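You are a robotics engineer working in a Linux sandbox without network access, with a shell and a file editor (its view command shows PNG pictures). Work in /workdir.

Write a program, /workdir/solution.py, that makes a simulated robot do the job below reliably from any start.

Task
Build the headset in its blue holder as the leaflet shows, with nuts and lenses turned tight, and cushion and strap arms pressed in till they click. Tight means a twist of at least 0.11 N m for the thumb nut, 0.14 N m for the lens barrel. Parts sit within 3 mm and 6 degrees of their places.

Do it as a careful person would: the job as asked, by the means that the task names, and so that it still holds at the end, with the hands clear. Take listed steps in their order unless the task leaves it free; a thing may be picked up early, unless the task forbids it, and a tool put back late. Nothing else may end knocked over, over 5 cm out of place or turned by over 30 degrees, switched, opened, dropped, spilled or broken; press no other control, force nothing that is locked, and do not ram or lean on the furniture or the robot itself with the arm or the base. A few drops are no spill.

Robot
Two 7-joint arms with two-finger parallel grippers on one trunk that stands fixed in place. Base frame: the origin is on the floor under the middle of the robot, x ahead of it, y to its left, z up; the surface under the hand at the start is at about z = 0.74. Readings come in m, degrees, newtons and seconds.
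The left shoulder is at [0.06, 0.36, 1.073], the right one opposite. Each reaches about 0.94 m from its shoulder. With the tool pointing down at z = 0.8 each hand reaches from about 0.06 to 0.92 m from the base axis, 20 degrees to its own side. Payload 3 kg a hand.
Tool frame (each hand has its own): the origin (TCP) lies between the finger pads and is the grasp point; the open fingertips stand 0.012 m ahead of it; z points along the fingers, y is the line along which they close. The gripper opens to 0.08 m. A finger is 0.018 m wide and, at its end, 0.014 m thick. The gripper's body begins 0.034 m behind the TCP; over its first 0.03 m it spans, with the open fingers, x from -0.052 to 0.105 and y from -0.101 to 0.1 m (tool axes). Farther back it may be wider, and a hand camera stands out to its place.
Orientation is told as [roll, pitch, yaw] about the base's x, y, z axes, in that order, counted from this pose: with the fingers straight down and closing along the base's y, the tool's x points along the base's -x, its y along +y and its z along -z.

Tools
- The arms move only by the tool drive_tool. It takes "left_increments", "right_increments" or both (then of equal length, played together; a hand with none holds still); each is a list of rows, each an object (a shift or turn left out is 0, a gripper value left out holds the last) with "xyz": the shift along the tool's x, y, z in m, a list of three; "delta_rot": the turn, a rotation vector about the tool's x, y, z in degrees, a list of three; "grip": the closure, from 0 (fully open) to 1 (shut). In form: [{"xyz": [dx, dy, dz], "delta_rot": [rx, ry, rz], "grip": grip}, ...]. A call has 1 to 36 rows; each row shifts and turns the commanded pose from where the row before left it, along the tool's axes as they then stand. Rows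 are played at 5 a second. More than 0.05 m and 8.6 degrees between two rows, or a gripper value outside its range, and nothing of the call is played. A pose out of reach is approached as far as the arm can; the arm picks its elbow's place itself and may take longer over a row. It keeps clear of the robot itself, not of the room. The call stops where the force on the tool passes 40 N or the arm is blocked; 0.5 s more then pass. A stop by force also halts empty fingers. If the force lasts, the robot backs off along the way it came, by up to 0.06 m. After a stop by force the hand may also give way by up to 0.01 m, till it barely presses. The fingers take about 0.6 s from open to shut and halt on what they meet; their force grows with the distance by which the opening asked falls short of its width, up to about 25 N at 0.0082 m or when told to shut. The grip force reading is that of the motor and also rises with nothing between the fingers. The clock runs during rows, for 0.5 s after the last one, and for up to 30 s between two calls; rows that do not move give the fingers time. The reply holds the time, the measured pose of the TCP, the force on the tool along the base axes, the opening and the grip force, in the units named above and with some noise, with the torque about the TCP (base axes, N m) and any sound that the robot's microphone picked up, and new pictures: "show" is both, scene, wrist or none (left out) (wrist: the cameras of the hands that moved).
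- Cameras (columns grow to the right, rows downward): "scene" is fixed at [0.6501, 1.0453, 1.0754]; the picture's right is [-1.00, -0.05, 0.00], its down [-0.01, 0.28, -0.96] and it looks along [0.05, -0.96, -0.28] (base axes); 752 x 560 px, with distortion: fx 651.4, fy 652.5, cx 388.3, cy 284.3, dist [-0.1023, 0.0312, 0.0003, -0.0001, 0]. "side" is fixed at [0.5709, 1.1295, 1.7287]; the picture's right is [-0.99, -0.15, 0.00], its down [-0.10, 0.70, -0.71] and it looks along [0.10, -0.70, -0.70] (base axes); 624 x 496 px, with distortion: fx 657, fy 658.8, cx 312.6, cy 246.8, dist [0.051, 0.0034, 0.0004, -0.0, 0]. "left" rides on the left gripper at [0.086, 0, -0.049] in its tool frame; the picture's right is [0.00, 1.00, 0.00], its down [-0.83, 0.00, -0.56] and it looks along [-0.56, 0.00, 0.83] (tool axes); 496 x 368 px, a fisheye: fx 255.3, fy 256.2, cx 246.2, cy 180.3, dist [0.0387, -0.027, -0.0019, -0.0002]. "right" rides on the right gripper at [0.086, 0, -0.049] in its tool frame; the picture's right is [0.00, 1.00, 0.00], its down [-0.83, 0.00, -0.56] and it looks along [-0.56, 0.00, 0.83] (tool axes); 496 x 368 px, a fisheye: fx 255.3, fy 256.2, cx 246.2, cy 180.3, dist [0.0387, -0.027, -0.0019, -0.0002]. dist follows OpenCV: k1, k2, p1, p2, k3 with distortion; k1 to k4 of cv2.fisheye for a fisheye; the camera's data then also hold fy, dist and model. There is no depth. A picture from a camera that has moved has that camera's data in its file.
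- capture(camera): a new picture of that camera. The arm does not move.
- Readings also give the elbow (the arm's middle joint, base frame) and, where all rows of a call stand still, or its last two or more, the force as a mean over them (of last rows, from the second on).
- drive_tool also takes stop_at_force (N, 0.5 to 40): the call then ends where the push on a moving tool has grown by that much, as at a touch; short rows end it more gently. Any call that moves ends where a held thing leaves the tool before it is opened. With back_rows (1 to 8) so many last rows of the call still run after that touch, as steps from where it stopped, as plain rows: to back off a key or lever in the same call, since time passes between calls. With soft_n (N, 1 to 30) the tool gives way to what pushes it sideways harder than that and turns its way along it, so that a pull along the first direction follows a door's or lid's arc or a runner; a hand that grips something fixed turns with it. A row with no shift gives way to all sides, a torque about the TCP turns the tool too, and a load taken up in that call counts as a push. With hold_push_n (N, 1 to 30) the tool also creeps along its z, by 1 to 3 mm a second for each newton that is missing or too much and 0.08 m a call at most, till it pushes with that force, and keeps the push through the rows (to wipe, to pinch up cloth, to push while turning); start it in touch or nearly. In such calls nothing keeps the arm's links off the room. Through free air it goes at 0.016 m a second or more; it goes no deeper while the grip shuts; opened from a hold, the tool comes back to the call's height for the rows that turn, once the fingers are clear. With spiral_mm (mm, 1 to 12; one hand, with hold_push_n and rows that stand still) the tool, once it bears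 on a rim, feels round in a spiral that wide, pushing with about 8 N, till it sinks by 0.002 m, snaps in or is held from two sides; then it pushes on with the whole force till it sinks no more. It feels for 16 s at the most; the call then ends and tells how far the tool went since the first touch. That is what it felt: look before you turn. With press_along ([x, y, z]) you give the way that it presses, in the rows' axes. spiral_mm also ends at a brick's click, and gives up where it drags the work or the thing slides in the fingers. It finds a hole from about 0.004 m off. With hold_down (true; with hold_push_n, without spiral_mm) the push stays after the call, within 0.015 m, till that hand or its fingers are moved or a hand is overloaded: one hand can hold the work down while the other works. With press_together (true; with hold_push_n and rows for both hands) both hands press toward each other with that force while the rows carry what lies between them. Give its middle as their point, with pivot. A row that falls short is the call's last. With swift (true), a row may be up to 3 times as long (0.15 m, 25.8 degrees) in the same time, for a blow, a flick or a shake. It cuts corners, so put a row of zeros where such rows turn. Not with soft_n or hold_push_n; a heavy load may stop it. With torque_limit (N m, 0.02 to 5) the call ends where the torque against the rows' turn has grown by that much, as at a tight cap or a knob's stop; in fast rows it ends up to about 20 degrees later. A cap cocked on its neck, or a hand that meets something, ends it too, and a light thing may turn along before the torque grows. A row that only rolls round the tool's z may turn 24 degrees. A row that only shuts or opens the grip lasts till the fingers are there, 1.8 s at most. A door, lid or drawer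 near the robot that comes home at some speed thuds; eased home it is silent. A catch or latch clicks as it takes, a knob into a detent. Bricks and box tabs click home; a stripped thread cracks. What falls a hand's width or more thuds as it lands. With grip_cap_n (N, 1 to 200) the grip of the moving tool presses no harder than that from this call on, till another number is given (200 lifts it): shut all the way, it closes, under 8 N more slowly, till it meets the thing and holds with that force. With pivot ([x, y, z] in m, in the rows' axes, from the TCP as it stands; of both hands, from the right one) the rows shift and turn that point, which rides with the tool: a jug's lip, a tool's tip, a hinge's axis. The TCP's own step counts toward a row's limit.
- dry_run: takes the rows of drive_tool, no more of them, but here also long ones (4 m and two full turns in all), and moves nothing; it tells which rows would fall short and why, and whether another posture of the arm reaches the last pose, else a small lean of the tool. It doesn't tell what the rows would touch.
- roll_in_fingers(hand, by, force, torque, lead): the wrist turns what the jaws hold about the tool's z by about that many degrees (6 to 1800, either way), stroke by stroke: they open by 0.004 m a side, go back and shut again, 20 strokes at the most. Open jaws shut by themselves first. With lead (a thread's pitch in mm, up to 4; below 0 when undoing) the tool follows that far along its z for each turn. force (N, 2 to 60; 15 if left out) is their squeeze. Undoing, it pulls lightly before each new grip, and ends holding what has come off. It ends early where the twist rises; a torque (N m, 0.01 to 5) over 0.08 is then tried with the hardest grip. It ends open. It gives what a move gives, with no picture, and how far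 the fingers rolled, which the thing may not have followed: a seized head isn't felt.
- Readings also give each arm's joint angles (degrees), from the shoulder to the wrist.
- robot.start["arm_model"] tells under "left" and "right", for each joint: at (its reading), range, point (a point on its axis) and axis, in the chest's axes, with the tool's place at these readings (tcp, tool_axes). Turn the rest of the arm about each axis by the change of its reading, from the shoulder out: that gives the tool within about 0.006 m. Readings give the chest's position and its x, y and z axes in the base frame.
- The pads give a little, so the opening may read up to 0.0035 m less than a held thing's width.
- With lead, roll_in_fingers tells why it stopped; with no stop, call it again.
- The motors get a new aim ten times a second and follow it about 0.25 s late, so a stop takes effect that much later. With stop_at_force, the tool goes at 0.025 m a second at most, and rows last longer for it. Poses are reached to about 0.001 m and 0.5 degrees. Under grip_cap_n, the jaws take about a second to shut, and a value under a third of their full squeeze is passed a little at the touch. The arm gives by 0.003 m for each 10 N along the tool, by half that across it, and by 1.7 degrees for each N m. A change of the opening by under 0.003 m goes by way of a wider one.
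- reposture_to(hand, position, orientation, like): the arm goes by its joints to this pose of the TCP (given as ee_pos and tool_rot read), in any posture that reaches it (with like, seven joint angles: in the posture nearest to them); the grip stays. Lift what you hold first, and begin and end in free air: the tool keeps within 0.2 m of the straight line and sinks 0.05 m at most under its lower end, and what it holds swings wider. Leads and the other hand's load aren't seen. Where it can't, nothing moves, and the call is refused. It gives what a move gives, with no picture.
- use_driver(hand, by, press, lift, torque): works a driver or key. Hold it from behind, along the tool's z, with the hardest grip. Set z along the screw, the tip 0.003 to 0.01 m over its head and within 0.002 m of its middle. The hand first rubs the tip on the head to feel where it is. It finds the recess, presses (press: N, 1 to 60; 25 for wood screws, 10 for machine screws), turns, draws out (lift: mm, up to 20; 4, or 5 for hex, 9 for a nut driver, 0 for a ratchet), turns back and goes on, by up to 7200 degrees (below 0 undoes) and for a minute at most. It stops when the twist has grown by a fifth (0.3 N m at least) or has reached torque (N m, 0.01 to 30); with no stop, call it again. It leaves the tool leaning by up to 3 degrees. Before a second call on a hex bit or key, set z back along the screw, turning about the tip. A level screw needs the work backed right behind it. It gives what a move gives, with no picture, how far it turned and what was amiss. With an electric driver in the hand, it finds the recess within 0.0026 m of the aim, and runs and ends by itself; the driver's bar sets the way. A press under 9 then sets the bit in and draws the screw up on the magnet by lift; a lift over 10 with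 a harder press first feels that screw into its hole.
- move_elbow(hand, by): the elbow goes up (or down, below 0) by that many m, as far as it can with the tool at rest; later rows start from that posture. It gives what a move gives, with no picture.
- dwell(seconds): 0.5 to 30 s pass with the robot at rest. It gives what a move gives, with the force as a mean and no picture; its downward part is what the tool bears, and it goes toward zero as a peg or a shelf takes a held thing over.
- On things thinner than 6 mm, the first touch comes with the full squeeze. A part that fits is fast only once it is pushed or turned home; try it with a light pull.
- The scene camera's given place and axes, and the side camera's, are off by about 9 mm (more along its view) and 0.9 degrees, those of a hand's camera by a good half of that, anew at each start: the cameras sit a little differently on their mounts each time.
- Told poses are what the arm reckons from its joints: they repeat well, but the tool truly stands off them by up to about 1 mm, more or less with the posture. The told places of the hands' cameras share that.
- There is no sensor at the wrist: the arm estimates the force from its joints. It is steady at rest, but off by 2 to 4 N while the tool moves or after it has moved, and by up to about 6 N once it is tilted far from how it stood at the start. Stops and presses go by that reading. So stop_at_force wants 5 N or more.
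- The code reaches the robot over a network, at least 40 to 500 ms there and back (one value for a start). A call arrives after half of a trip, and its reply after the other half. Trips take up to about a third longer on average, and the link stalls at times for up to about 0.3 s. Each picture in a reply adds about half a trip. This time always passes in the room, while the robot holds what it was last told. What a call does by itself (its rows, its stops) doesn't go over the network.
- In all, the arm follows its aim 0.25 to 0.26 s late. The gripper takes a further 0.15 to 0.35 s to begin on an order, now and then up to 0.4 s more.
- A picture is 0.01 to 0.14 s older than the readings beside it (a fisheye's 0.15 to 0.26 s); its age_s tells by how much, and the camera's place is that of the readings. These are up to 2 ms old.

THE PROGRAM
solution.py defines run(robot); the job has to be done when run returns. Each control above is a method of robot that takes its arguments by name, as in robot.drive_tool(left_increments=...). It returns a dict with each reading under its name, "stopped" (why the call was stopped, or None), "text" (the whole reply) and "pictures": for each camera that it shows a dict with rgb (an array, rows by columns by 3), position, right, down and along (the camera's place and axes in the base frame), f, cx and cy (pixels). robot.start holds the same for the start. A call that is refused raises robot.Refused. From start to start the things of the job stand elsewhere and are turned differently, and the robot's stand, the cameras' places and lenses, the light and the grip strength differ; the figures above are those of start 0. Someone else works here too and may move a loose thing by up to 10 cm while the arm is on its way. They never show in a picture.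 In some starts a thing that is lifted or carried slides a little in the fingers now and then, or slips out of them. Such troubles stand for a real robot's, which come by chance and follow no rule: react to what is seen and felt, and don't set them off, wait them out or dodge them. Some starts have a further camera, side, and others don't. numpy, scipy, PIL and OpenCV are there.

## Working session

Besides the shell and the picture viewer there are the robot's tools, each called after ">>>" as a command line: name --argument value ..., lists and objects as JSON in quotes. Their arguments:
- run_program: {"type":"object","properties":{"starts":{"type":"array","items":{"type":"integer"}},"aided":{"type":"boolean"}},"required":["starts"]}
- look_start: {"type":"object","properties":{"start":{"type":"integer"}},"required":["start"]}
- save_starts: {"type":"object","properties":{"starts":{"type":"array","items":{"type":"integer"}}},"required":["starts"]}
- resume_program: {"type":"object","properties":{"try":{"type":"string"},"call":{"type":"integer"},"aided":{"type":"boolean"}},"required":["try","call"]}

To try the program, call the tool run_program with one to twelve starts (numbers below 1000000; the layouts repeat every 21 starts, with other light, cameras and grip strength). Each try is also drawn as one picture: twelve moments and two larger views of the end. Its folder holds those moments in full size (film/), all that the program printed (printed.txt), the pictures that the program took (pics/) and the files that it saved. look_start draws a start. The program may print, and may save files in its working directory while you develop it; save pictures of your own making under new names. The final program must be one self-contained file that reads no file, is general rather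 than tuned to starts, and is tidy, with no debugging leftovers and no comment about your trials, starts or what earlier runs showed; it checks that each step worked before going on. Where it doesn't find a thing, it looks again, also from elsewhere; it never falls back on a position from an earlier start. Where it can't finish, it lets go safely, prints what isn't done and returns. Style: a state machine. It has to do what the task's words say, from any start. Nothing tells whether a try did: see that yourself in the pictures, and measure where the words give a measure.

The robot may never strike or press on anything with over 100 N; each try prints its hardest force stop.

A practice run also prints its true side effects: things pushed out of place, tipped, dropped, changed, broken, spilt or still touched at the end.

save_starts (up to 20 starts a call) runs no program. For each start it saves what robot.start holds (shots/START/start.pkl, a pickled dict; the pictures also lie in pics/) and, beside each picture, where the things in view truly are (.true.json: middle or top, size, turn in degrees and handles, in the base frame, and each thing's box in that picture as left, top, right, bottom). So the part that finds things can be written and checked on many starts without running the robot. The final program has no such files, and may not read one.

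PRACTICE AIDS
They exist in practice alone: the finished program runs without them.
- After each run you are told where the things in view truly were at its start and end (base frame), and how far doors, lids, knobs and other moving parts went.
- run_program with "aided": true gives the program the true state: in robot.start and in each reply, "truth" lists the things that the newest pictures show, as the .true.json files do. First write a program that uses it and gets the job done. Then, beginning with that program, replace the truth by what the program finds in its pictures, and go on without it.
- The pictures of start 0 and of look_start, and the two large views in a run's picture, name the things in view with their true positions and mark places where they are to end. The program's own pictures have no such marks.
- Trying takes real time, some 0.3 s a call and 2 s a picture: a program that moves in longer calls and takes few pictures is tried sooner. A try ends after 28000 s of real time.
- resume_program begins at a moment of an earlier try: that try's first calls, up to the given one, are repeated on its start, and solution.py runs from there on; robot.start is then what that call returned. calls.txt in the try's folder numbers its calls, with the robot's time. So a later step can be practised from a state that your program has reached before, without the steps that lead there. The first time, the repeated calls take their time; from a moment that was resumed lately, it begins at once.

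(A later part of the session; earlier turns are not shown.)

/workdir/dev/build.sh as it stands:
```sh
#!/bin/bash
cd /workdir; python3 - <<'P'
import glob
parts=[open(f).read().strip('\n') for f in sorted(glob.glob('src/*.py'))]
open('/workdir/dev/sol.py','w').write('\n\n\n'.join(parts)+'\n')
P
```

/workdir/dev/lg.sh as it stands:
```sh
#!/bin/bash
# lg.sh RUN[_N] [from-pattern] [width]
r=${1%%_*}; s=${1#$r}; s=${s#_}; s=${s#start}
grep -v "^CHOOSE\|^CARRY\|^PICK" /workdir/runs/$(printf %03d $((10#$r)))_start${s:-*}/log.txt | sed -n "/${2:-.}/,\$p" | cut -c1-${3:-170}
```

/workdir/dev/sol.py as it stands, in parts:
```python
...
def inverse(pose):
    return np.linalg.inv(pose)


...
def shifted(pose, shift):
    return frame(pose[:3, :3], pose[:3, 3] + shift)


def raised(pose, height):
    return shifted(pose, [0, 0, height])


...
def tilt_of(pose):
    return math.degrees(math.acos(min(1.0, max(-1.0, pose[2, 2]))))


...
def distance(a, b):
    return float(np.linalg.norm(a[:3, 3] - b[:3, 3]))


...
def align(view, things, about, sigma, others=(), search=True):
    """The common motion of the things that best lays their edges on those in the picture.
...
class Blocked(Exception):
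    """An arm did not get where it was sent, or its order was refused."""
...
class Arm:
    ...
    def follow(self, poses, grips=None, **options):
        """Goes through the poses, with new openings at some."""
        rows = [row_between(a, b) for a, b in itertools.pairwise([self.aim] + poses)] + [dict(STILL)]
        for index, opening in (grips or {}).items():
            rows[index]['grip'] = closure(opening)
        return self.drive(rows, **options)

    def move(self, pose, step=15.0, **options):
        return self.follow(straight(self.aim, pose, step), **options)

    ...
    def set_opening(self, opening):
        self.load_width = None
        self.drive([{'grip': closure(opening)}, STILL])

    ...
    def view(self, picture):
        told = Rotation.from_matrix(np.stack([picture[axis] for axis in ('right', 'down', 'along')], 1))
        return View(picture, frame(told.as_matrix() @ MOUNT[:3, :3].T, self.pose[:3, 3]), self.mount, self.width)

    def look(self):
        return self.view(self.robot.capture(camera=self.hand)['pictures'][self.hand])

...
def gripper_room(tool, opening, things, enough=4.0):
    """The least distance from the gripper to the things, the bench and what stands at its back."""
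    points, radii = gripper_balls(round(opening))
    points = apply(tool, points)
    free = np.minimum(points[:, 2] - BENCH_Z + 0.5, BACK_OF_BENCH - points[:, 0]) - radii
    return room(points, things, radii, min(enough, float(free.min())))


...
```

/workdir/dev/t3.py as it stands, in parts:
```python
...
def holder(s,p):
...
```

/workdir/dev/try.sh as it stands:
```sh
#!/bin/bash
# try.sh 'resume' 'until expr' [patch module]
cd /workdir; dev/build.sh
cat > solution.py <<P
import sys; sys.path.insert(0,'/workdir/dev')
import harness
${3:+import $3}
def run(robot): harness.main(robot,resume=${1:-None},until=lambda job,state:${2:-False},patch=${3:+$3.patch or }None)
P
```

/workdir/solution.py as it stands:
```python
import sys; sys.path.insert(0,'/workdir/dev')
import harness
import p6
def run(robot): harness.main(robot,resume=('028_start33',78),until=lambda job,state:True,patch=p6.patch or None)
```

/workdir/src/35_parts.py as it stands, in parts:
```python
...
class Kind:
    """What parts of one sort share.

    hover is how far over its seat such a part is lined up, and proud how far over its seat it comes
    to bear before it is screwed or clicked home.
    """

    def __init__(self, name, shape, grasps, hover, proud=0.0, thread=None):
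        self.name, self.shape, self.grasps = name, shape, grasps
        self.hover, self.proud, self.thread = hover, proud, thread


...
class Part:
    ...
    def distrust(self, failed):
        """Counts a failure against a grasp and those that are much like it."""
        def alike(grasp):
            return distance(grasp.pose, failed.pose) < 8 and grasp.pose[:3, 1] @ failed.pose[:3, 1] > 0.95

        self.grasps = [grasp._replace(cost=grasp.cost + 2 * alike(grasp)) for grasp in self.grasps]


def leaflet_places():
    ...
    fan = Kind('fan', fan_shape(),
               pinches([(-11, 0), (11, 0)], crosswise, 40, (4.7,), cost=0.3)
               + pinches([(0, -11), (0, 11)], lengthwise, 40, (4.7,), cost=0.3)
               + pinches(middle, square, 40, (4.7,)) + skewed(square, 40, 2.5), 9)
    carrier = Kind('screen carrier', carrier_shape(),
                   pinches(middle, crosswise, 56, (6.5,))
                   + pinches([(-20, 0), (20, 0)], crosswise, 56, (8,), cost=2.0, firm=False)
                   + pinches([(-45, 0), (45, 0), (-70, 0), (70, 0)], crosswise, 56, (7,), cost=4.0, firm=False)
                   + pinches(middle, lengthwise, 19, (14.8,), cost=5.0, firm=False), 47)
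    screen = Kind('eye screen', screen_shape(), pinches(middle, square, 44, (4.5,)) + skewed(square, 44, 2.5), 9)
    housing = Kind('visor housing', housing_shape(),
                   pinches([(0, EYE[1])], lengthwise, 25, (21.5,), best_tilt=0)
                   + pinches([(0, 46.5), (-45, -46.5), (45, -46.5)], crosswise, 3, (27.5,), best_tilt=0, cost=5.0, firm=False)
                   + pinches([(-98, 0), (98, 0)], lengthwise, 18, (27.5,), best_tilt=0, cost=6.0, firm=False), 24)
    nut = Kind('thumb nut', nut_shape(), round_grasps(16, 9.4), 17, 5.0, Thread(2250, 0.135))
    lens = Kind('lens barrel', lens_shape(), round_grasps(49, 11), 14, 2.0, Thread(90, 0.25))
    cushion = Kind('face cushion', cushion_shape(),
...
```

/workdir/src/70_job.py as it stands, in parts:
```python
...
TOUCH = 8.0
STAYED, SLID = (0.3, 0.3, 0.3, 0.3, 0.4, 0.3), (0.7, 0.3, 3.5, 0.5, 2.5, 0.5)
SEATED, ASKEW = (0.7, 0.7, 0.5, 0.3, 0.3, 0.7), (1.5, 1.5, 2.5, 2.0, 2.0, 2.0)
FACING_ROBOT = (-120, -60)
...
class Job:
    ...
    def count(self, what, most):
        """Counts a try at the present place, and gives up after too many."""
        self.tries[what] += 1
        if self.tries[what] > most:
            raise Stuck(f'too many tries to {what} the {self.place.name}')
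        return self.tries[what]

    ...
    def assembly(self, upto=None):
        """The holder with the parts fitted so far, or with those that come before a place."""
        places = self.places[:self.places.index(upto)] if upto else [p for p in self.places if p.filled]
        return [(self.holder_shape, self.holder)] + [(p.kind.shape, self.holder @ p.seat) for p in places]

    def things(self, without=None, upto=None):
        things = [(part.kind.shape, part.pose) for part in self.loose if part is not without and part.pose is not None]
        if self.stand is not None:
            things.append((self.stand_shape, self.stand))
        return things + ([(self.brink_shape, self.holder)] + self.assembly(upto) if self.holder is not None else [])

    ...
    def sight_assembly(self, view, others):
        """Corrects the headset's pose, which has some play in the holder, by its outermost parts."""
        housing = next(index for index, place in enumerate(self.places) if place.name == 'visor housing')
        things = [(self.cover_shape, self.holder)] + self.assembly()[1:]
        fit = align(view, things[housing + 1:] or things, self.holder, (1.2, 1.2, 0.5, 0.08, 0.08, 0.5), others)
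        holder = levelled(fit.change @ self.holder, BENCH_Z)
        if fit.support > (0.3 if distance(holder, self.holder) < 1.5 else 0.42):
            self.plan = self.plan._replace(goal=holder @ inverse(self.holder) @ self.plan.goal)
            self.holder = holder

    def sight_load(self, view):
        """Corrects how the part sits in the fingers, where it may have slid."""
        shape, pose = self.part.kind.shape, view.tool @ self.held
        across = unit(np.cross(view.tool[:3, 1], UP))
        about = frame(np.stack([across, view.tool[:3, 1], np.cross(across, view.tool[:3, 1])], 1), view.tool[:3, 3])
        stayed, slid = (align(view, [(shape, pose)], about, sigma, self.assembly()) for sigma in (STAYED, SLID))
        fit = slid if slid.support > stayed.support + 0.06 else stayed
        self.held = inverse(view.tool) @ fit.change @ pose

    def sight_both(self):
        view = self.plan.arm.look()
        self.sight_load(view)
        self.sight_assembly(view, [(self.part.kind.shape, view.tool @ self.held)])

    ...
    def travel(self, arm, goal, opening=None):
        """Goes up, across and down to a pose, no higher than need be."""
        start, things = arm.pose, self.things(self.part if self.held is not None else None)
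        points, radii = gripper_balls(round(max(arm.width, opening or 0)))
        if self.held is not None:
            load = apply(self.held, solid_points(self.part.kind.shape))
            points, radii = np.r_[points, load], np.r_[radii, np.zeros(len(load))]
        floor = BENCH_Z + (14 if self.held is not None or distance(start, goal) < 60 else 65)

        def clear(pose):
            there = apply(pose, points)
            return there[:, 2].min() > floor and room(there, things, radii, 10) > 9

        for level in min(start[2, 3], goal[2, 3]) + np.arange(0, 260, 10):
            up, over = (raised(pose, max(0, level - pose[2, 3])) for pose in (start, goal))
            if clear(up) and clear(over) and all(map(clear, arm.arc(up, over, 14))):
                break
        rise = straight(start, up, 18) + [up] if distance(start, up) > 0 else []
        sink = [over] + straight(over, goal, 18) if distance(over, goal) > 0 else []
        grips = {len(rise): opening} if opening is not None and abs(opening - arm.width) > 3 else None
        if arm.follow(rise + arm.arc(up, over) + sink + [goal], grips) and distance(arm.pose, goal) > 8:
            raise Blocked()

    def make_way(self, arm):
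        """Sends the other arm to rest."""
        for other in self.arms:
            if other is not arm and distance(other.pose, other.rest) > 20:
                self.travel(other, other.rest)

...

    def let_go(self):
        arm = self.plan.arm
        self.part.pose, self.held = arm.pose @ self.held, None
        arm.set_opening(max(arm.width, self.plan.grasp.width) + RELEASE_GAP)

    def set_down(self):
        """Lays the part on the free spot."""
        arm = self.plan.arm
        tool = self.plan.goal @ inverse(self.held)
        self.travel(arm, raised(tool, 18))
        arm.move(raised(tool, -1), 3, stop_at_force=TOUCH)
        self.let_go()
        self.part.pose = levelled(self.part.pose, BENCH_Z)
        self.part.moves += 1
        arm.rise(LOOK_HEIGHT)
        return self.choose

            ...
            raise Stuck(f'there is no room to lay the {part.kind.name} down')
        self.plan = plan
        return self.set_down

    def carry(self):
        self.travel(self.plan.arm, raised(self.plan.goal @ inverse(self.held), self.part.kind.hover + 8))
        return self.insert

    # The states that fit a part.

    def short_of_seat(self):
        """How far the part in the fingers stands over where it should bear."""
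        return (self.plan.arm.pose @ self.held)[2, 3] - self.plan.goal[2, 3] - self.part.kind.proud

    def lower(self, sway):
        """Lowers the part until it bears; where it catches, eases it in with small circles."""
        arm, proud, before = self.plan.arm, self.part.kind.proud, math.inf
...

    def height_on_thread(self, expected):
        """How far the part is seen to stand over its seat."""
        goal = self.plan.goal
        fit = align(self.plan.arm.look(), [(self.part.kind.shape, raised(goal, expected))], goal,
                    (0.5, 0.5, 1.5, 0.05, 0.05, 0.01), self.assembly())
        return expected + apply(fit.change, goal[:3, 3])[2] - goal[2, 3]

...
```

View /workdir/v/a.png

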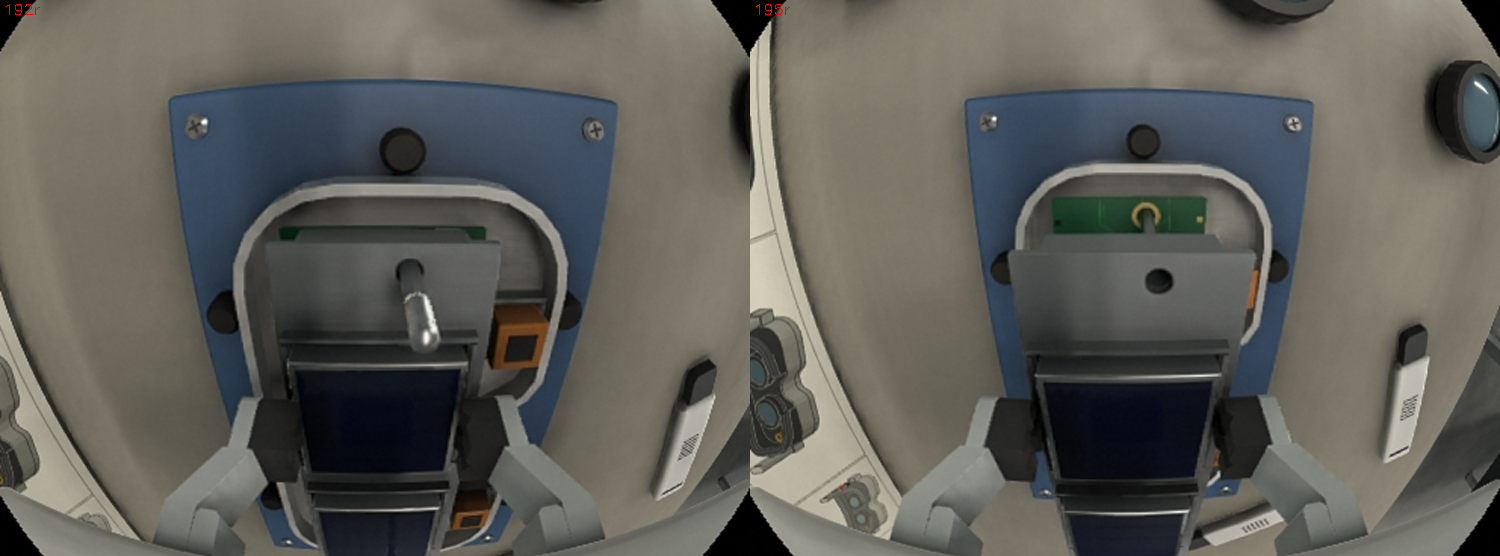

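```bash
cd /workdir; cat dev/sub.py; cat > /tmp/e1.py <<'P'
import sys; sys.path.insert(0,'/workdir/dev')
from sub import *
J='/workdir/src/70_job.py'
s=open(J).read()
def rep(a,b):
    global s
    assert s.count(a)==1,(s.count(a),a)
    s=s.replace(a,b)
def cutrep(a,b,new):
    global s
    i=s.index(a); j=s.index(b,i); s=s[:i]+new+s[j:]
rep("STAYED, SLID = (0.3, 0.3, 0.3, 0.3, 0.4, 0.3), (0.7, 0.3, 3.5, 0.5, 2.5, 0.5)\n",
    "STAYED, SLID, SWUNG = (0.3, 0.3, 0.3, 0.3, 0.4, 0.3), (0.7, 0.3, 3.5, 0.5, 2.5, 0.5), (1.5, 0.3, 3.5, 0.5, 11, 0.5)\n"
    "NUDGES = 1.3 * np.array([(0, 0, 0), (1, 0, 0), (-1, 0, 0), (0, -1, 0), (0, 1, 0),\n"
    "                         (1, -1, 0), (-1, -1, 0), (1, 1, 0), (-1, 1, 0)])\n")
rep("        if fit.support > (0.3 if distance","        if fit.count > 180 and fit.support > (0.3 if distance")
cutrep("        stayed, slid = (align(view, [(shape, pose)], about","    def sight_both",'''        stayed, slid, swung = (align(view, [(shape, pose)], about, sigma, self.assembly()) for sigma in (STAYED, SLID, SWUNG))
        fit = slid if slid.support > stayed.support + 0.06 else stayed
        fit = swung if swung.support > fit.support + 0.1 else fit
        self.held = inverse(view.tool) @ fit.change @ pose

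''')
cutrep("        if arm.follow(rise + arm.arc(up, over) + sink","    def make_way",'''        if self.held is None:
            stopped = arm.follow(rise + arm.arc(up, over) + sink + [goal], grips)
        else:
            stopped = arm.follow(rise + arm.arc(up, over)) or sink and arm.move(goal, 5, stop_at_force=1.5 * TOUCH)
        if stopped and distance(arm.pose, goal) > 8:
            raise Blocked()

''')
cutrep("    def let_go(self):","    def set_down",'''    def let_go(self):
        """Stops pushing, so that the fingers won't sink beside the part, and opens them."""
        arm = self.plan.arm
        arm.move(raised(arm.pose, 0.2))
        self.part.pose, self.held = arm.pose @ self.held, None
        opening = max(arm.width, self.plan.grasp.width) + RELEASE_GAP
        roomy = gripper_room(raised(arm.pose, 1), opening + RELEASE_GAP, self.things(self.part)) > 1
        arm.set_opening(opening + RELEASE_GAP * roomy)

''')
cutrep("    def carry(self):","    # The states that fit a part.",'''    def carry(self):
        """Brings the part over its seat. A big one would hide the headset, so it halts beside it for a look."""
        arm, kind = self.plan.arm, self.part.kind
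        if kind.shape.radius > 50:
            self.travel(arm, shifted(self.over_seat(kind.hover + 30), -90 * self.holder[:3, 1]))
            self.sight_both()
            if self.swung():
                return self.put_back
        self.travel(arm, self.over_seat(kind.hover + 8))
        return self.insert

''')
cutrep("    def short_of_seat(self):","    def height_on_thread",'''    def over_seat(self, height):
        """The tool's pose that holds the part at a height over its seat."""
        return raised(self.plan.goal @ inverse(self.held), height)

    def short_of_seat(self):
        """How far the part in the fingers stands over where it should bear."""
        return (self.plan.arm.pose @ self.held)[2, 3] - self.plan.goal[2, 3] - self.part.kind.proud

    def swung(self):
        """Whether the part has turned in the fingers too far to be fitted."""
        return tilt_of(self.held @ self.plan.grasp.pose) > (4.5 if self.part.kind.thread else 8)

    def lower(self, tool):
        """Lowers the part until it bears; where it catches, eases it in with small circles."""
        arm, proud, before = self.plan.arm, self.part.kind.proud, math.inf
        arm.move(raised(tool, -2), 2, stop_at_force=TOUCH)
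        while 1.3 < (short := self.short_of_seat()) < before - 1:
            pressed, before = raised(tool, proud + short - 2), short
            ring = [shifted(pressed, [radius * math.cos(angle), radius * math.sin(angle), 0])
                    for radius, angle in zip(np.linspace(0.6, 2.0, 15), np.arange(15) * np.pi / 3)]
            arm.follow(ring + [pressed], stop_at_force=2.5 * TOUCH)
            arm.move(raised(tool, proud + self.short_of_seat() + 0.5))
            arm.move(raised(tool, -2), 2, stop_at_force=TOUCH)

    def takes_both_studs(self, tool):
        """Lowers a part that rocks in the fingers just past the studs' tips, and looks if it stays level."""
        arm = self.plan.arm
        if arm.move(raised(tool, self.part.kind.hover - 7), 1.5, stop_at_force=TOUCH):
            return False
        self.sight_load(arm.look())
        return tilt_of(arm.pose @ self.held) < 1.5

    def insert(self):
        """Lines the part up with its seat by sight and lowers it in; each new try aims a little aside."""
        arm, kind = self.plan.arm, self.part.kind
        tries = self.count('insert', 3 * len(NUDGES)) % len(NUDGES)
        self.sight_both()
        if self.swung():
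            return self.put_back
        tool = shifted(self.over_seat(0), NUDGES[tries - 1] @ self.holder[:3, :3].T)
        arm.move(raised(tool, kind.hover))
        arm.clicked = False
        if not kind.rocks or self.takes_both_studs(tool):
            self.lower(tool)
            self.sight_both()
            if 1.3 < self.short_of_seat() < 6:
                self.lower(self.over_seat(0))
        if self.short_of_seat() > 1.8:
            arm.move(raised(tool, kind.hover + 8), 5)
            if tries:
                return self.insert if tries % 5 else self.carry
            self.part.distrust(self.plan.grasp)
            return self.put_back
        if kind.proud:
            return self.screw if kind.thread else self.click
        self.let_go()
        return self.inspect

''')
open(J,'w').write(s)
J='/workdir/src/35_parts.py'
s=open(J).read()
rep('''    to bear before it is screwed or clicked home.
''','''    to bear before it is screwed or clicked home. One that rocks tips in the fingers at a light touch.
''')
rep("hover, proud=0.0, thread=None):","hover, proud=0.0, thread=None, rocks=False):")
rep("self.hover, self.proud, self.thread = hover, proud, thread","self.hover, self.proud, self.thread, self.rocks = hover, proud, thread, rocks")
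rep("cost=5.0, firm=False), 47)","cost=5.0, firm=False), 47, rocks=True)")
open(J,'w').write(s)
P
python3 /tmp/e1.py; ls runs/028_start28/ck | sort -n | sed -n 20,50p | tr '\n' ' '; dev/try.sh "('028_start28',106)" "state=='approach' and job.place.name=='right eye screen'"
```

```text
def sub(f,a,b,n=None):
    f=f if '/' in f else __import__('glob').glob('/workdir/src/%s*.py'%f)[0]
    s=open(f).read(); assert a in s,(f,a); assert n or s.count(a)==1,(f,a,s.count(a)); open(f,'w').write(s.replace(a,b))
def cut(f,a,b,new):
    f=f if '/' in f else __import__('glob').glob('/workdir/src/%s*.py'%f)[0]
    s=open(f).read(); i=s.index(a); j=s.index(b,i) if b else len(s); open(f,'w').write(s[:i]+new+s[j:])
85.pkl 87.pkl 91.pkl 92.pkl 97.pkl 99.pkl 102.pkl 106.pkl 107.pkl 122.pkl 134.pkl 146.pkl 150.pkl 152.pkl 156.pkl 157.pkl 162.pkl 164.pkl 166.pkl 170.pkl 174.pkl 176.pkl 180.pkl 181.pkl 186.pkl 188.pkl 190.pkl 194.pkl 195.pkl 206.pkl 217.pkl 
```

>>> resume_program --try "028_start28" --call 106 --aided true

```text
start 28: the program ran to its end; ended at 392 s after 105 calls; force stops 0; side effects: none; picture: runs/030_start28/film.png
truly, at the start (base frame, m): main board middle [0.716, 0.271, 0.746], turned -86.0 degrees; flat battery middle [0.827, 0.194, 0.745], turned -45.0 degrees; cooling fan middle [0.609, 0.513, 0.745], turned 127.0 degrees; screen carrier middle [0.798, 0.367, 0.749], turned -87.0 degrees; visor housing middle [0.91, -0.32, 0.757], turned 26.0 degrees; camera module middle [0.671, 0.463, 0.748], turned -144.0 degrees; eye screen middle [0.632, 0.172, 0.745], turned 148.0 degrees; camera module middle [0.675, 0.423, 0.748], turned 161.0 degrees; eye screen middle [0.616, 0.434, 0.745], turned 21.0 degrees; thumb nut middle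 [0.705, -0.348, 0.748], turned 143.0 degrees; lens barrel middle [0.884, -0.035, 0.751], turned 168.0 degrees; strap arm middle [0.567, 0.165, 0.745], turned 89.0 degrees; thumb nut middle [0.872, -0.107, 0.748], turned 121.0 degrees; lens barrel middle [0.581, -0.439, 0.751], turned -134.0 degrees; strap arm middle [0.615, 0.054, 0.745], turned -87.0 degrees; face cushion middle [0.636, -0.193, 0.767], turned -65.0 degrees
truly, at the end (base frame, m): main board middle [0.766, 0.049, 0.762], turned -90.0 degrees; flat battery middle [0.766, 0.087, 0.763], turned -90.0 degrees; cooling fan middle [0.766, 0.009, 0.763], turned 0.0 degrees; screen carrier middle [0.766, 0.049, 0.768], turned -90.0 degrees; visor housing middle [0.91, -0.32, 0.757], turned 26.0 degrees; camera module middle [0.726, 0.002, 0.76], turned 91.0 degrees; eye screen middle [0.632, 0.172, 0.745], turned 148.0 degrees; camera module middle [0.727, 0.099, 0.765], turned -70.0 degrees; eye screen middle [0.767, 0.081, 0.778], turned 0.0 degrees; thumb nut middle [0.705, -0.348, 0.748], turned 143.0 degrees; lens barrel middle [0.592, 0.29, 0.751], turned 168.0 degrees; strap arm middle [0.567, 0.165, 0.745], turned 89.0 degrees; thumb nut middle [0.872, -0.107, 0.748], turned 121.0 degrees; lens barrel middle [0.581, -0.439, 0.751], turned -134.0 degrees; strap arm middle [0.61, 0.01, 0.745], turned 120.0 degrees; face cushion middle [0.583, -0.255, 0.767], turned -69.0 degrees
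done ['left eye screen'] calls 211 real 187
```

```bash
cd /workdir; dev/lg.sh 28_28 "INSERT @6" 170 | sed -n 1,20p; dev/lg.sh 30 . 170 | grep -v "^  #.* [23]r  " | sed -n 1,75p; python3 dev/fv.py 28_28 3 71r 79r 82r 85r 93r 99r
```

```text
INSERT @64
      TRUE camera module [0.726, 0.096, 0.782] yaw -90.0 tilt 0 [0.774, 0.79]
     fit p65 camera module sup 0.60 n47 [0.33 -0.04 0.12 -0.00 -0.21 -0.01]
     fit p65 camera module sup 0.62 n47 [0.00 -0.05 0.73 -0.02 -0.86 0.01]
     fit p65 cover sup 0.79 n273 [-0.14 0.12 -0.25 -0.00 -0.01 0.06]
  #66 162s L 2r  [727.0 97.0 788.9] pg[0.01 0.25 14.42 0.09 0.00 -0.01] w15.0 F [-0.8 1.8 -0.3] Tz 0.27 q7 -124 
  #67 165s L 10r saf=8.0 [727.1 96.5 774.2] pg[0.51 0.35 -0.28 0.09 0.00 -0.01] w15.0 F [0.3 -0.1 1.6] Tz 0.21 q7 -123 
      TRUE camera module [0.726, 0.096, 0.76] yaw -90.0 tilt 0 [0.752, 0.768]
     fit p68 camera module sup 0.53 n47 [-0.03 0.01 -0.01 0.00 0.02 -0.01]
     fit p68 camera module sup 0.53 n47 [-0.02 0.01 0.01 0.01 0.11 -0.02]
     fit p68 cover sup 0.80 n274 [0.25 -0.10 -0.46 -0.00 0.00 0.03]
  #69 166s L 2r  [726.8 96.5 772.6] [0.2 30.4 179.6] w21.0 F [-0.2 -0.1 0.5] Tz 0.33 q7 -123 
INSPECT @69
  #70 168s L 4r  [726.5 97.0 813.4] [0.2 30.4 179.6] w21.0 F [0.5 0.6 0.6] Tz 0.08 q7 -124 
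      TRUE camera module [0.726, 0.096, 0.76] yaw -90.0 tilt 0 [0.752, 0.768]
     fit p71 cover sup 0.81 n278 [0.77 -0.47 -0.08 -0.00 -0.01 0.12]
     fit p71 camera module sup 0.73 n65 [-0.32 0.46 -0.08 -0.02 -0.02 0.06]
     fit p71 camera module sup 0.75 n65 [0.27 0.41 -0.82 -0.24 -1.25 0.39]
APPROACH @71 right camera module <- camera module left tilt 30 final cost 1.1 open 30 [672.4 460.2 35.2]
  #72 175s L 31r  [672.8 459.4 807.5] [0.1 30.2 -54.7] w30.1 F [-0.1 1.4 -1.0] Tz 0.34 q7 -54 
resumed ('028_start28', 106) carry
  #107 236s L 27r  [767.6 19.3 838.3] pg[-0.41 2.11 62.98 0.10 0.01 0.16] w38.7 F [-1.2 0.6 -0.3] Tz 0.24 q7 -71 
  #108 239s L 11r saf=12.0 [767.7 19.4 792.8] pg[-0.55 2.23 17.46 0.10 0.11 0.26] w38.7 F [0.9 0.1 0.3] Tz 0.24 q7 -72 
INSERT @108
      TRUE cooling fan [0.768, 0.008, 0.78] yaw 0.0 tilt 0 [0.775, 0.785]
     fit p109 fan sup 0.50 n58 [-0.01 0.03 -0.04 0.04 0.02 -0.03]
     fit p109 fan sup 0.54 n58 [0.26 0.06 0.73 -0.02 1.58 -0.05]
     fit p109 fan sup 0.55 n56 [0.73 0.06 0.46 0.06 1.45 -0.04]
     fit p109 cover sup 0.49 n468 [-0.47 1.00 -0.33 -0.01 -0.01 -0.14]
  #111 242s L 7r saf=8.0 [769.6 19.7 779.5] pg[-0.38 3.40 4.15 0.63 -0.06 0.36] w38.7 F [0.7 -0.1 0.9] Tz 0.26 q7 -72 STOP 7 force
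  #112 246s L 17r saf=20.0 [765.8 19.7 777.7] pg[-0.29 -0.76 2.37 -0.25 -0.17 -0.20] w38.7 F [-1.0 1.9 -0.5] Tz 0.26 q7 -72 
  #114 248s L 4r saf=8.0 [767.1 19.8 776.0] pg[-0.53 0.65 0.60 -0.06 0.23 0.14] w38.7 F [1.0 3.2 2.1] Tz 0.17 q7 -72 
      TRUE cooling fan [0.767, 0.009, 0.763] yaw 0.0 tilt 0 [0.758, 0.768]
     fit p115 fan sup 0.41 n45 [0.02 -0.10 0.01 -0.04 -0.07 -0.03]
     fit p115 fan sup 0.42 n45 [0.18 -0.02 0.13 0.01 2.11 -0.04]
     fit p115 fan sup 0.42 n42 [-0.46 0.01 -1.37 -0.11 -12.09 0.03]
     fit p115 cover sup 0.51 n420 [0.15 -0.33 -0.39 -0.02 -0.04 0.29]
INSPECT @117
  #118 252s L 4r  [767.6 19.5 816.8] [0.0 -9.7 -90.2] w44.8 F [0.8 -0.5 -0.6] Tz 0.04 q7 -71 
      TRUE cooling fan [0.767, 0.009, 0.763] yaw 0.0 tilt 0 [0.758, 0.768]
     fit p119 cover sup 0.51 n635 [0.12 -0.17 0.09 0.00 -0.01 0.02]
     fit p119 fan sup 0.51 n70 [0.51 1.09 0.17 -0.02 -0.01 -0.08]
     fit p119 fan sup 0.43 n84 [0.68 1.11 0.14 -0.26 -0.25 -0.30]
APPROACH @119 battery <- battery left tilt 20 stage cost 1.7 open 62 [824.7 195.3 134.8]
  #120 257s L 17r  [823.8 194.2 803.8] [0.0 19.9 -135.0] w61.8 F [0.4 0.6 -0.1] Tz 0.30 q7 -106 
      TRUE flat battery [0.827, 0.194, 0.745] yaw -45.0 tilt 0 [0.74, 0.75]
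     fit p121 battery sup 0.67 n112 [-2.13 -1.83 -0.17 -0.00 -0.00 0.62]
  #123 260s L 7r saf=8.0 [826.9 194.2 759.1] [0.0 19.9 -134.5] w61.8 F [0.3 1.4 -0.2] Tz 0.48 q7 -106 
      TRUE flat battery [0.828, 0.195, 0.745] yaw -45.0 tilt 0 [0.74, 0.75]
     fit p125 battery sup 0.68 n91 [-0.08 -1.13 -0.09 -0.00 -0.00 -0.26]
SET_DOWN @125
  #126 266s L 13r  [709.7 228.5 778.6] pg[-0.13 -0.14 19.11 0.19 0.01 0.10] w46.6 F [-0.2 0.9 -1.0] Tz 0.30 q7 -64 
  #127 266s L 2r saf=12.0 [709.7 228.4 777.3] pg[-0.03 -0.17 17.81 0.09 0.01 0.13] w46.6 F [-0.2 -0.1 -0.4] Tz 0.27 q7 -64 
  #128 269s L 8r saf=8.0 [710.1 229.0 759.4] pg[-0.64 0.22 -0.09 0.09 0.01 0.13] w46.6 F [-1.0 0.1 0.3] Tz 0.19 q7 -64 
  #131 272s L 4r  [710.0 229.2 804.2] [-0.1 20.4 -89.5] w57.6 F [0.0 1.6 0.3] Tz 0.08 q7 -66 
APPROACH @131 battery <- battery left tilt 0 final cost 1.7 open 50 [710.1 230.6 -179.9]
  #132 276s L 17r  [720.7 231.2 800.8] [0.0 0.1 -0.3] w49.6 F [-0.8 0.5 -0.4] Tz 0.21 q7 -3 
      TRUE flat battery [0.71, 0.23, 0.745] yaw 0.0 tilt 0 [0.74, 0.75]
     fit p133 battery sup 0.62 n107 [0.93 0.77 -0.16 0.00 -0.01 -0.16]
  #135 280s L 7r saf=8.0 [720.6 230.0 756.5] [0.0 0.1 -0.3] w49.6 F [0.8 1.1 -1.2] Tz 0.38 q7 -3 
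      TRUE flat battery [0.71, 0.23, 0.745] yaw 0.0 tilt 0 [0.74, 0.75]
     fit p137 battery sup 0.50 n89 [-0.43 -0.29 -0.04 0.00 -0.03 -0.10]
  #138 286s L 19r  [766.2 76.7 826.6] pg[0.26 -0.19 52.32 0.50 -0.17 0.24] w34.7 F [-0.1 0.4 -0.9] Tz 0.27 q7 -70 
  #139 288s L 9r saf=12.0 [766.1 76.5 791.7] pg[0.41 -0.44 17.46 -0.00 0.03 0.24] w34.7 F [-1.2 1.2 -0.1] Tz 0.26 q7 -70 
INSERT @139
      TRUE flat battery [0.766, 0.087, 0.78] yaw -90.0 tilt 0 [0.775, 0.785]
     fit p140 battery sup 0.66 n85 [0.11 -0.09 -0.25 -0.04 0.25 0.06]
     fit p140 battery sup 0.72 n85 [0.40 -0.10 -0.60 0.01 0.56 0.10]
     fit p140 battery sup 0.72 n85 [0.46 -0.10 -0.67 0.03 0.57 0.09]
     fit p140 cover sup 0.47 n510 [0.09 -0.77 -0.15 -0.00 0.01 0.28]
  #142 292s L 7r saf=8.0 [766.1 76.8 774.8] pg[0.17 0.38 0.30 -0.14 -0.02 0.01] w34.7 F [-1.4 1.2 3.0] Tz 0.32 q7 -70 
      TRUE flat battery [0.766, 0.087, 0.763] yaw -90.0 tilt 0 [0.758, 0.768]
     fit p143 battery sup 0.68 n78 [0.09 0.00 -0.16 0.01 0.10 0.01]
     fit p143 battery sup 0.73 n74 [0.35 -0.02 -0.44 0.12 0.38 -0.02]
     fit p143 battery sup 0.73 n75 [0.42 -0.03 -0.49 0.11 0.38 -0.04]
     fit p143 cover sup 0.43 n433 [-0.08 0.13 -0.08 -0.00 0.00 0.25]
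INSPECT @145
  #146 295s L 4r  [766.1 76.4 814.5] [-0.1 -0.3 -90.2] w45.8 F [-0.5 2.0 -0.1] Tz 0.04 q7 -71 
      TRUE flat battery [0.766, 0.087, 0.763] yaw -90.0 tilt 0 [0.758, 0.768]
     fit p147 cover sup 0.52 n686 [0.37 0.11 0.26 -0.00 -0.01 -0.10]
     fit p147 battery sup 0.77 n101 [-0.68 -0.19 0.12 -0.02 -0.18 -0.35]
     fit p147 battery sup 0.79 n101 [-0.44 -0.20 0.35 -0.16 -0.67 -0.41]
APPROACH @147 screen carrier <- screen carrier left tilt 0 final cost 0.6 open 70 [797.9 367.2 -87.2]
  #148 300s L 16r  [797.7 366.7 802.9] [0.3 0.0 -87.4] w69.8 F [0.5 0.9 0.6] Tz 0.42 q7 -91 
      TRUE screen carrier [0.798, 0.367, 0.749] yaw -87.0 tilt 0 [0.74, 0.759]
     fit p149 screen carrier sup 0.49 n300 [0.08 0.12 -0.39 0.00 0.02 -0.18]
     fit p149 screen carrier sup 0.49 n300 [0.07 0.13 -0.40 0.00 0.02 -0.17]
  #151 303s L 7r saf=8.0 [798.9 367.4 758.6] [-0.2 -0.1 -87.4] w69.8 F [-0.3 2.6 0.0] Tz 0.22 q7 -91 
      TRUE screen carrier [0.799, 0.367, 0.75] yaw -87.0 tilt 0 [0.74, 0.759]
     fit p153 screen carrier sup 0.55 n252 [-0.09 0.88 -0.10 0.00 -0.01 -0.08]
  #154 308s L 15r  [675.6 48.9 853.1] pg[-0.05 -90.21 76.80 -0.20 -0.11 0.11] w55.0 F [-0.7 1.6 -0.5] Tz 0.10 q7 -66 
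      TRUE screen carrier [0.676, 0.049, 0.844] yaw -90.0 tilt 0 [0.835, 0.854]
     fit p155 screen carrier sup 0.65 n252 [0.00 0.05 -0.11 0.09 0.01 0.13]
     fit p155 screen carrier sup 0.66 n249 [0.03 0.03 -0.16 0.19 -0.01 0.14]
     fit p155 screen carrier sup 0.65 n252 [0.02 0.03 -0.15 0.18 -0.00 0.13]
```

View /workdir/v/a.png

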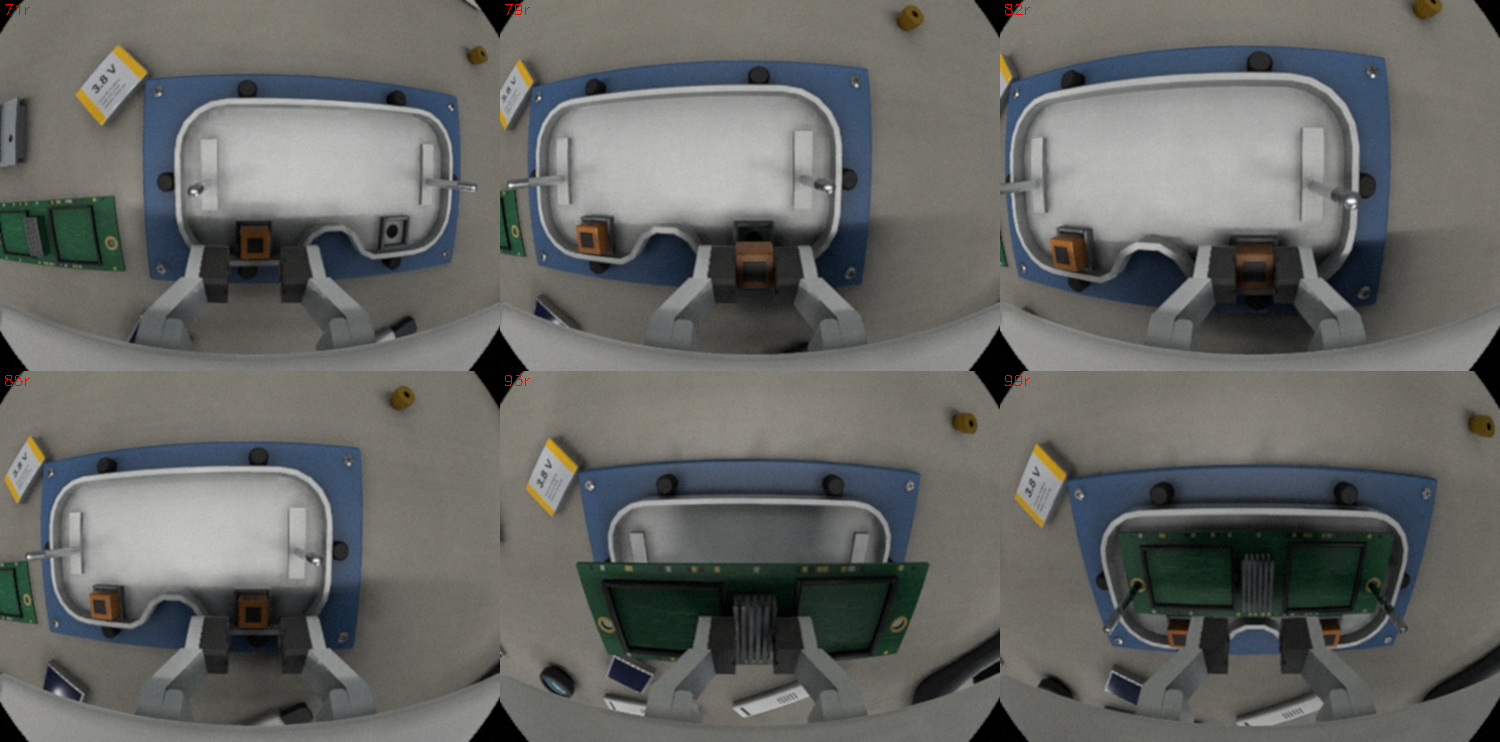

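```bash
cd /workdir; dev/lg.sh 30 "#154" 150 | grep -v "fit p.* \(fan\|battery\)" | sed -n 1,48p; python3 dev/fv.py 30 3 119r 140r 147r 155r 159r $(dev/lg.sh 30 "#154" | grep -A3 INSPECT | grep -o "fit p[0-9]*" | head -1 | sed 's/fit p//')r
```

```text
  #154 308s L 15r  [675.6 48.9 853.1] pg[-0.05 -90.21 76.80 -0.20 -0.11 0.11] w55.0 F [-0.7 1.6 -0.5] Tz 0.10 q7 -66 
      TRUE screen carrier [0.676, 0.049, 0.844] yaw -90.0 tilt 0 [0.835, 0.854]
     fit p155 screen carrier sup 0.65 n252 [0.00 0.05 -0.11 0.09 0.01 0.13]
     fit p155 screen carrier sup 0.66 n249 [0.03 0.03 -0.16 0.19 -0.01 0.14]
     fit p155 screen carrier sup 0.65 n252 [0.02 0.03 -0.15 0.18 -0.00 0.13]
     fit p155 cover sup 0.60 n563 [2.17 -0.09 -0.03 -0.01 0.01 -0.02]
  #156 310s L 4r  [765.4 46.5 831.5] pg[-0.20 -0.17 55.08 0.09 -0.11 0.16] w54.9 F [-0.1 2.6 -1.2] Tz 0.08 q7 -68 
INSERT @156
      TRUE screen carrier [0.765, 0.047, 0.822] yaw -90.0 tilt 0 [0.813, 0.832]
     fit p157 screen carrier sup 0.66 n252 [0.05 0.00 -0.03 0.12 0.04 0.01]
     fit p157 screen carrier sup 0.66 n252 [0.06 -0.02 -0.04 0.23 0.04 0.01]
     fit p157 screen carrier sup 0.66 n252 [0.06 -0.02 -0.04 0.23 0.04 0.01]
     fit p157 cover sup 0.54 n71 [-2.38 -0.14 0.11 -0.00 -0.00 0.04]
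  #158 312s L 2r  [765.8 46.1 823.1] pg[0.24 0.27 46.65 0.20 -0.07 0.17] w54.9 F [-0.9 1.5 0.3] Tz 0.29 q7 -68 
  #159 313s L 6r saf=8.0 [766.3 45.6 820.5] pg[0.74 0.81 44.06 0.30 -0.07 0.17] w55.0 F [0.1 -0.5 5.7] Tz 0.43 q7 -68 
      TRUE screen carrier [0.766, 0.046, 0.811] yaw -90.0 tilt 0 [0.802, 0.821]
     fit p160 screen carrier sup 0.62 n252 [-0.00 -0.03 0.01 0.06 0.06 0.01]
     fit p160 screen carrier sup 0.62 n252 [-0.00 -0.04 0.01 0.12 0.07 0.01]
     fit p160 screen carrier sup 0.62 n252 [0.00 -0.04 0.01 0.12 0.07 0.01]
  #161 315s L 22r saf=8.0 [766.4 45.6 820.5] pg[0.72 0.83 44.06 0.17 -0.01 0.18] w54.9 F [0.9 0.1 -1.1] Tz 0.19 q7 -68 STOP 4 force
  #162 319s L 17r saf=20.0 [765.3 47.7 818.2] pg[-1.51 -0.41 41.76 -0.23 0.39 -0.32] w54.9 F [-0.7 4.0 -0.1] Tz 0.16 q7 -68 
  #163 320s L 2r  [765.3 47.7 818.1] pg[-1.51 -0.41 41.66 -0.23 0.39 -0.32] w54.9 F [-0.5 3.9 0.0] Tz 0.17 q7 -68 
  #164 322s L 24r saf=8.0 [764.9 47.9 806.5] pg[-1.58 -0.81 30.06 -0.23 -0.01 -0.42] w54.9 F [0.7 1.7 0.3] Tz 0.35 q7 -68 STOP 10 force
  #165 326s L 17r saf=20.0 [765.7 47.8 806.5] pg[-1.55 0.09 30.06 0.07 0.19 0.18] w54.9 F [0.5 7.1 5.0] Tz 0.13 q7 -68 
  #166 327s L 2r  [765.8 47.4 806.9] pg[-1.28 0.16 30.46 -0.03 0.59 0.08] w54.9 F [0.8 5.7 0.4] Tz -0.01 q7 -68 
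  #167 328s L 18r saf=8.0 [765.8 47.7 806.2] pg[-1.45 0.16 29.76 -0.03 0.19 0.18] w54.9 F [0.4 3.5 0.4] Tz 0.21 q7 -68 STOP 4 force
      TRUE screen carrier [0.766, 0.048, 0.798] yaw -90.0 tilt 0 [0.788, 0.807]
     fit p168 screen carrier sup 0.63 n252 [0.02 -0.01 -0.06 0.05 -0.19 -0.03]
     fit p168 screen carrier sup 0.63 n251 [0.02 -0.03 -0.07 0.11 -0.22 -0.04]
     fit p168 screen carrier sup 0.64 n252 [0.02 -0.03 -0.07 0.10 -0.22 -0.04]
     fit p168 cover sup 0.52 n114 [-1.79 0.51 -0.03 0.00 -0.00 -0.64]
  #169 331s L 7r  [764.4 43.3 831.5] pg[3.01 -1.22 55.00 0.02 0.10 0.05] w54.9 F [-0.5 1.9 -1.2] Tz 0.04 q7 -67 
INSERT @169
      TRUE screen carrier [0.764, 0.044, 0.822] yaw -90.0 tilt 0 [0.813, 0.832]
     fit p170 screen carrier sup 0.64 n252 [-0.03 -0.03 0.05 0.06 0.01 -0.04]
     fit p170 screen carrier sup 0.64 n249 [-0.04 -0.04 0.07 0.11 0.01 -0.04]
     fit p170 screen carrier sup 0.64 n252 [-0.04 -0.04 0.07 0.10 0.01 -0.04]
     fit p170 cover sup 0.69 n54 [-1.91 1.04 0.17 -0.00 0.00 -0.23]
  #171 332s L 2r  [764.5 42.7 823.3] pg[3.57 -1.09 46.86 0.17 0.11 0.01] w54.9 F [0.2 0.9 -0.2] Tz 0.19 q7 -67 
  #172 334s L 6r saf=8.0 [765.6 42.5 820.5] pg[3.80 0.04 44.06 0.27 0.01 0.01] w54.9 F [0.1 0.1 5.3] Tz 0.23 q7 -67 
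      TRUE screen carrier [0.766, 0.042, 0.811] yaw -90.0 tilt 0 [0.802, 0.821]
     fit p173 screen carrier sup 0.64 n252 [-0.00 0.00 0.05 0.06 0.04 -0.01]
     fit p173 screen carrier sup 0.64 n252 [-0.01 -0.00 0.07 0.10 0.05 -0.02]
     fit p173 screen carrier sup 0.64 n252 [-0.01 -0.00 0.07 0.10 0.05 -0.02]
  #174 335s L 23r saf=8.0 [765.7 42.3 820.5] pg[3.98 0.10 44.11 0.13 0.05 -0.00] w54.9 F [0.6 0.2 0.1] Tz 0.21 q7 -67 STOP 4 force
  #175 339s L 17r saf=20.0 [764.9 46.3 820.5] pg[-0.01 -0.69 44.11 0.23 0.05 -0.00] w54.9 F [-0.6 1.8 3.0] Tz 0.14 q7 -67 
  #176 340s L 2r  [764.3 45.2 820.3] pg[1.09 -1.31 43.91 0.13 0.05 -0.00] w54.9 F [0.0 0.6 0.2] Tz 0.17 q7 -67 
  #177 342s L 25r saf=8.0 [764.5 45.0 820.3] pg[1.29 -1.11 43.91 0.13 0.05 -0.00] w54.9 F [0.4 0.4 -0.1] Tz 0.08 q7 -67 STOP 5 forceTraceback (most recent call last):
  File "/workdir/dev/fv.py", line 23, in <module>
    im=cv2.imread(pf[n]); im=cv2.resize(im,None,fx=W/496,fy=W/496,interpolation=cv2.INTER_CUBIC); cv2.putText(im,a,(3,14),0,.5,(0,0,255),1); ims.append(im); continue
                  ~~^^^
KeyError: 159
```

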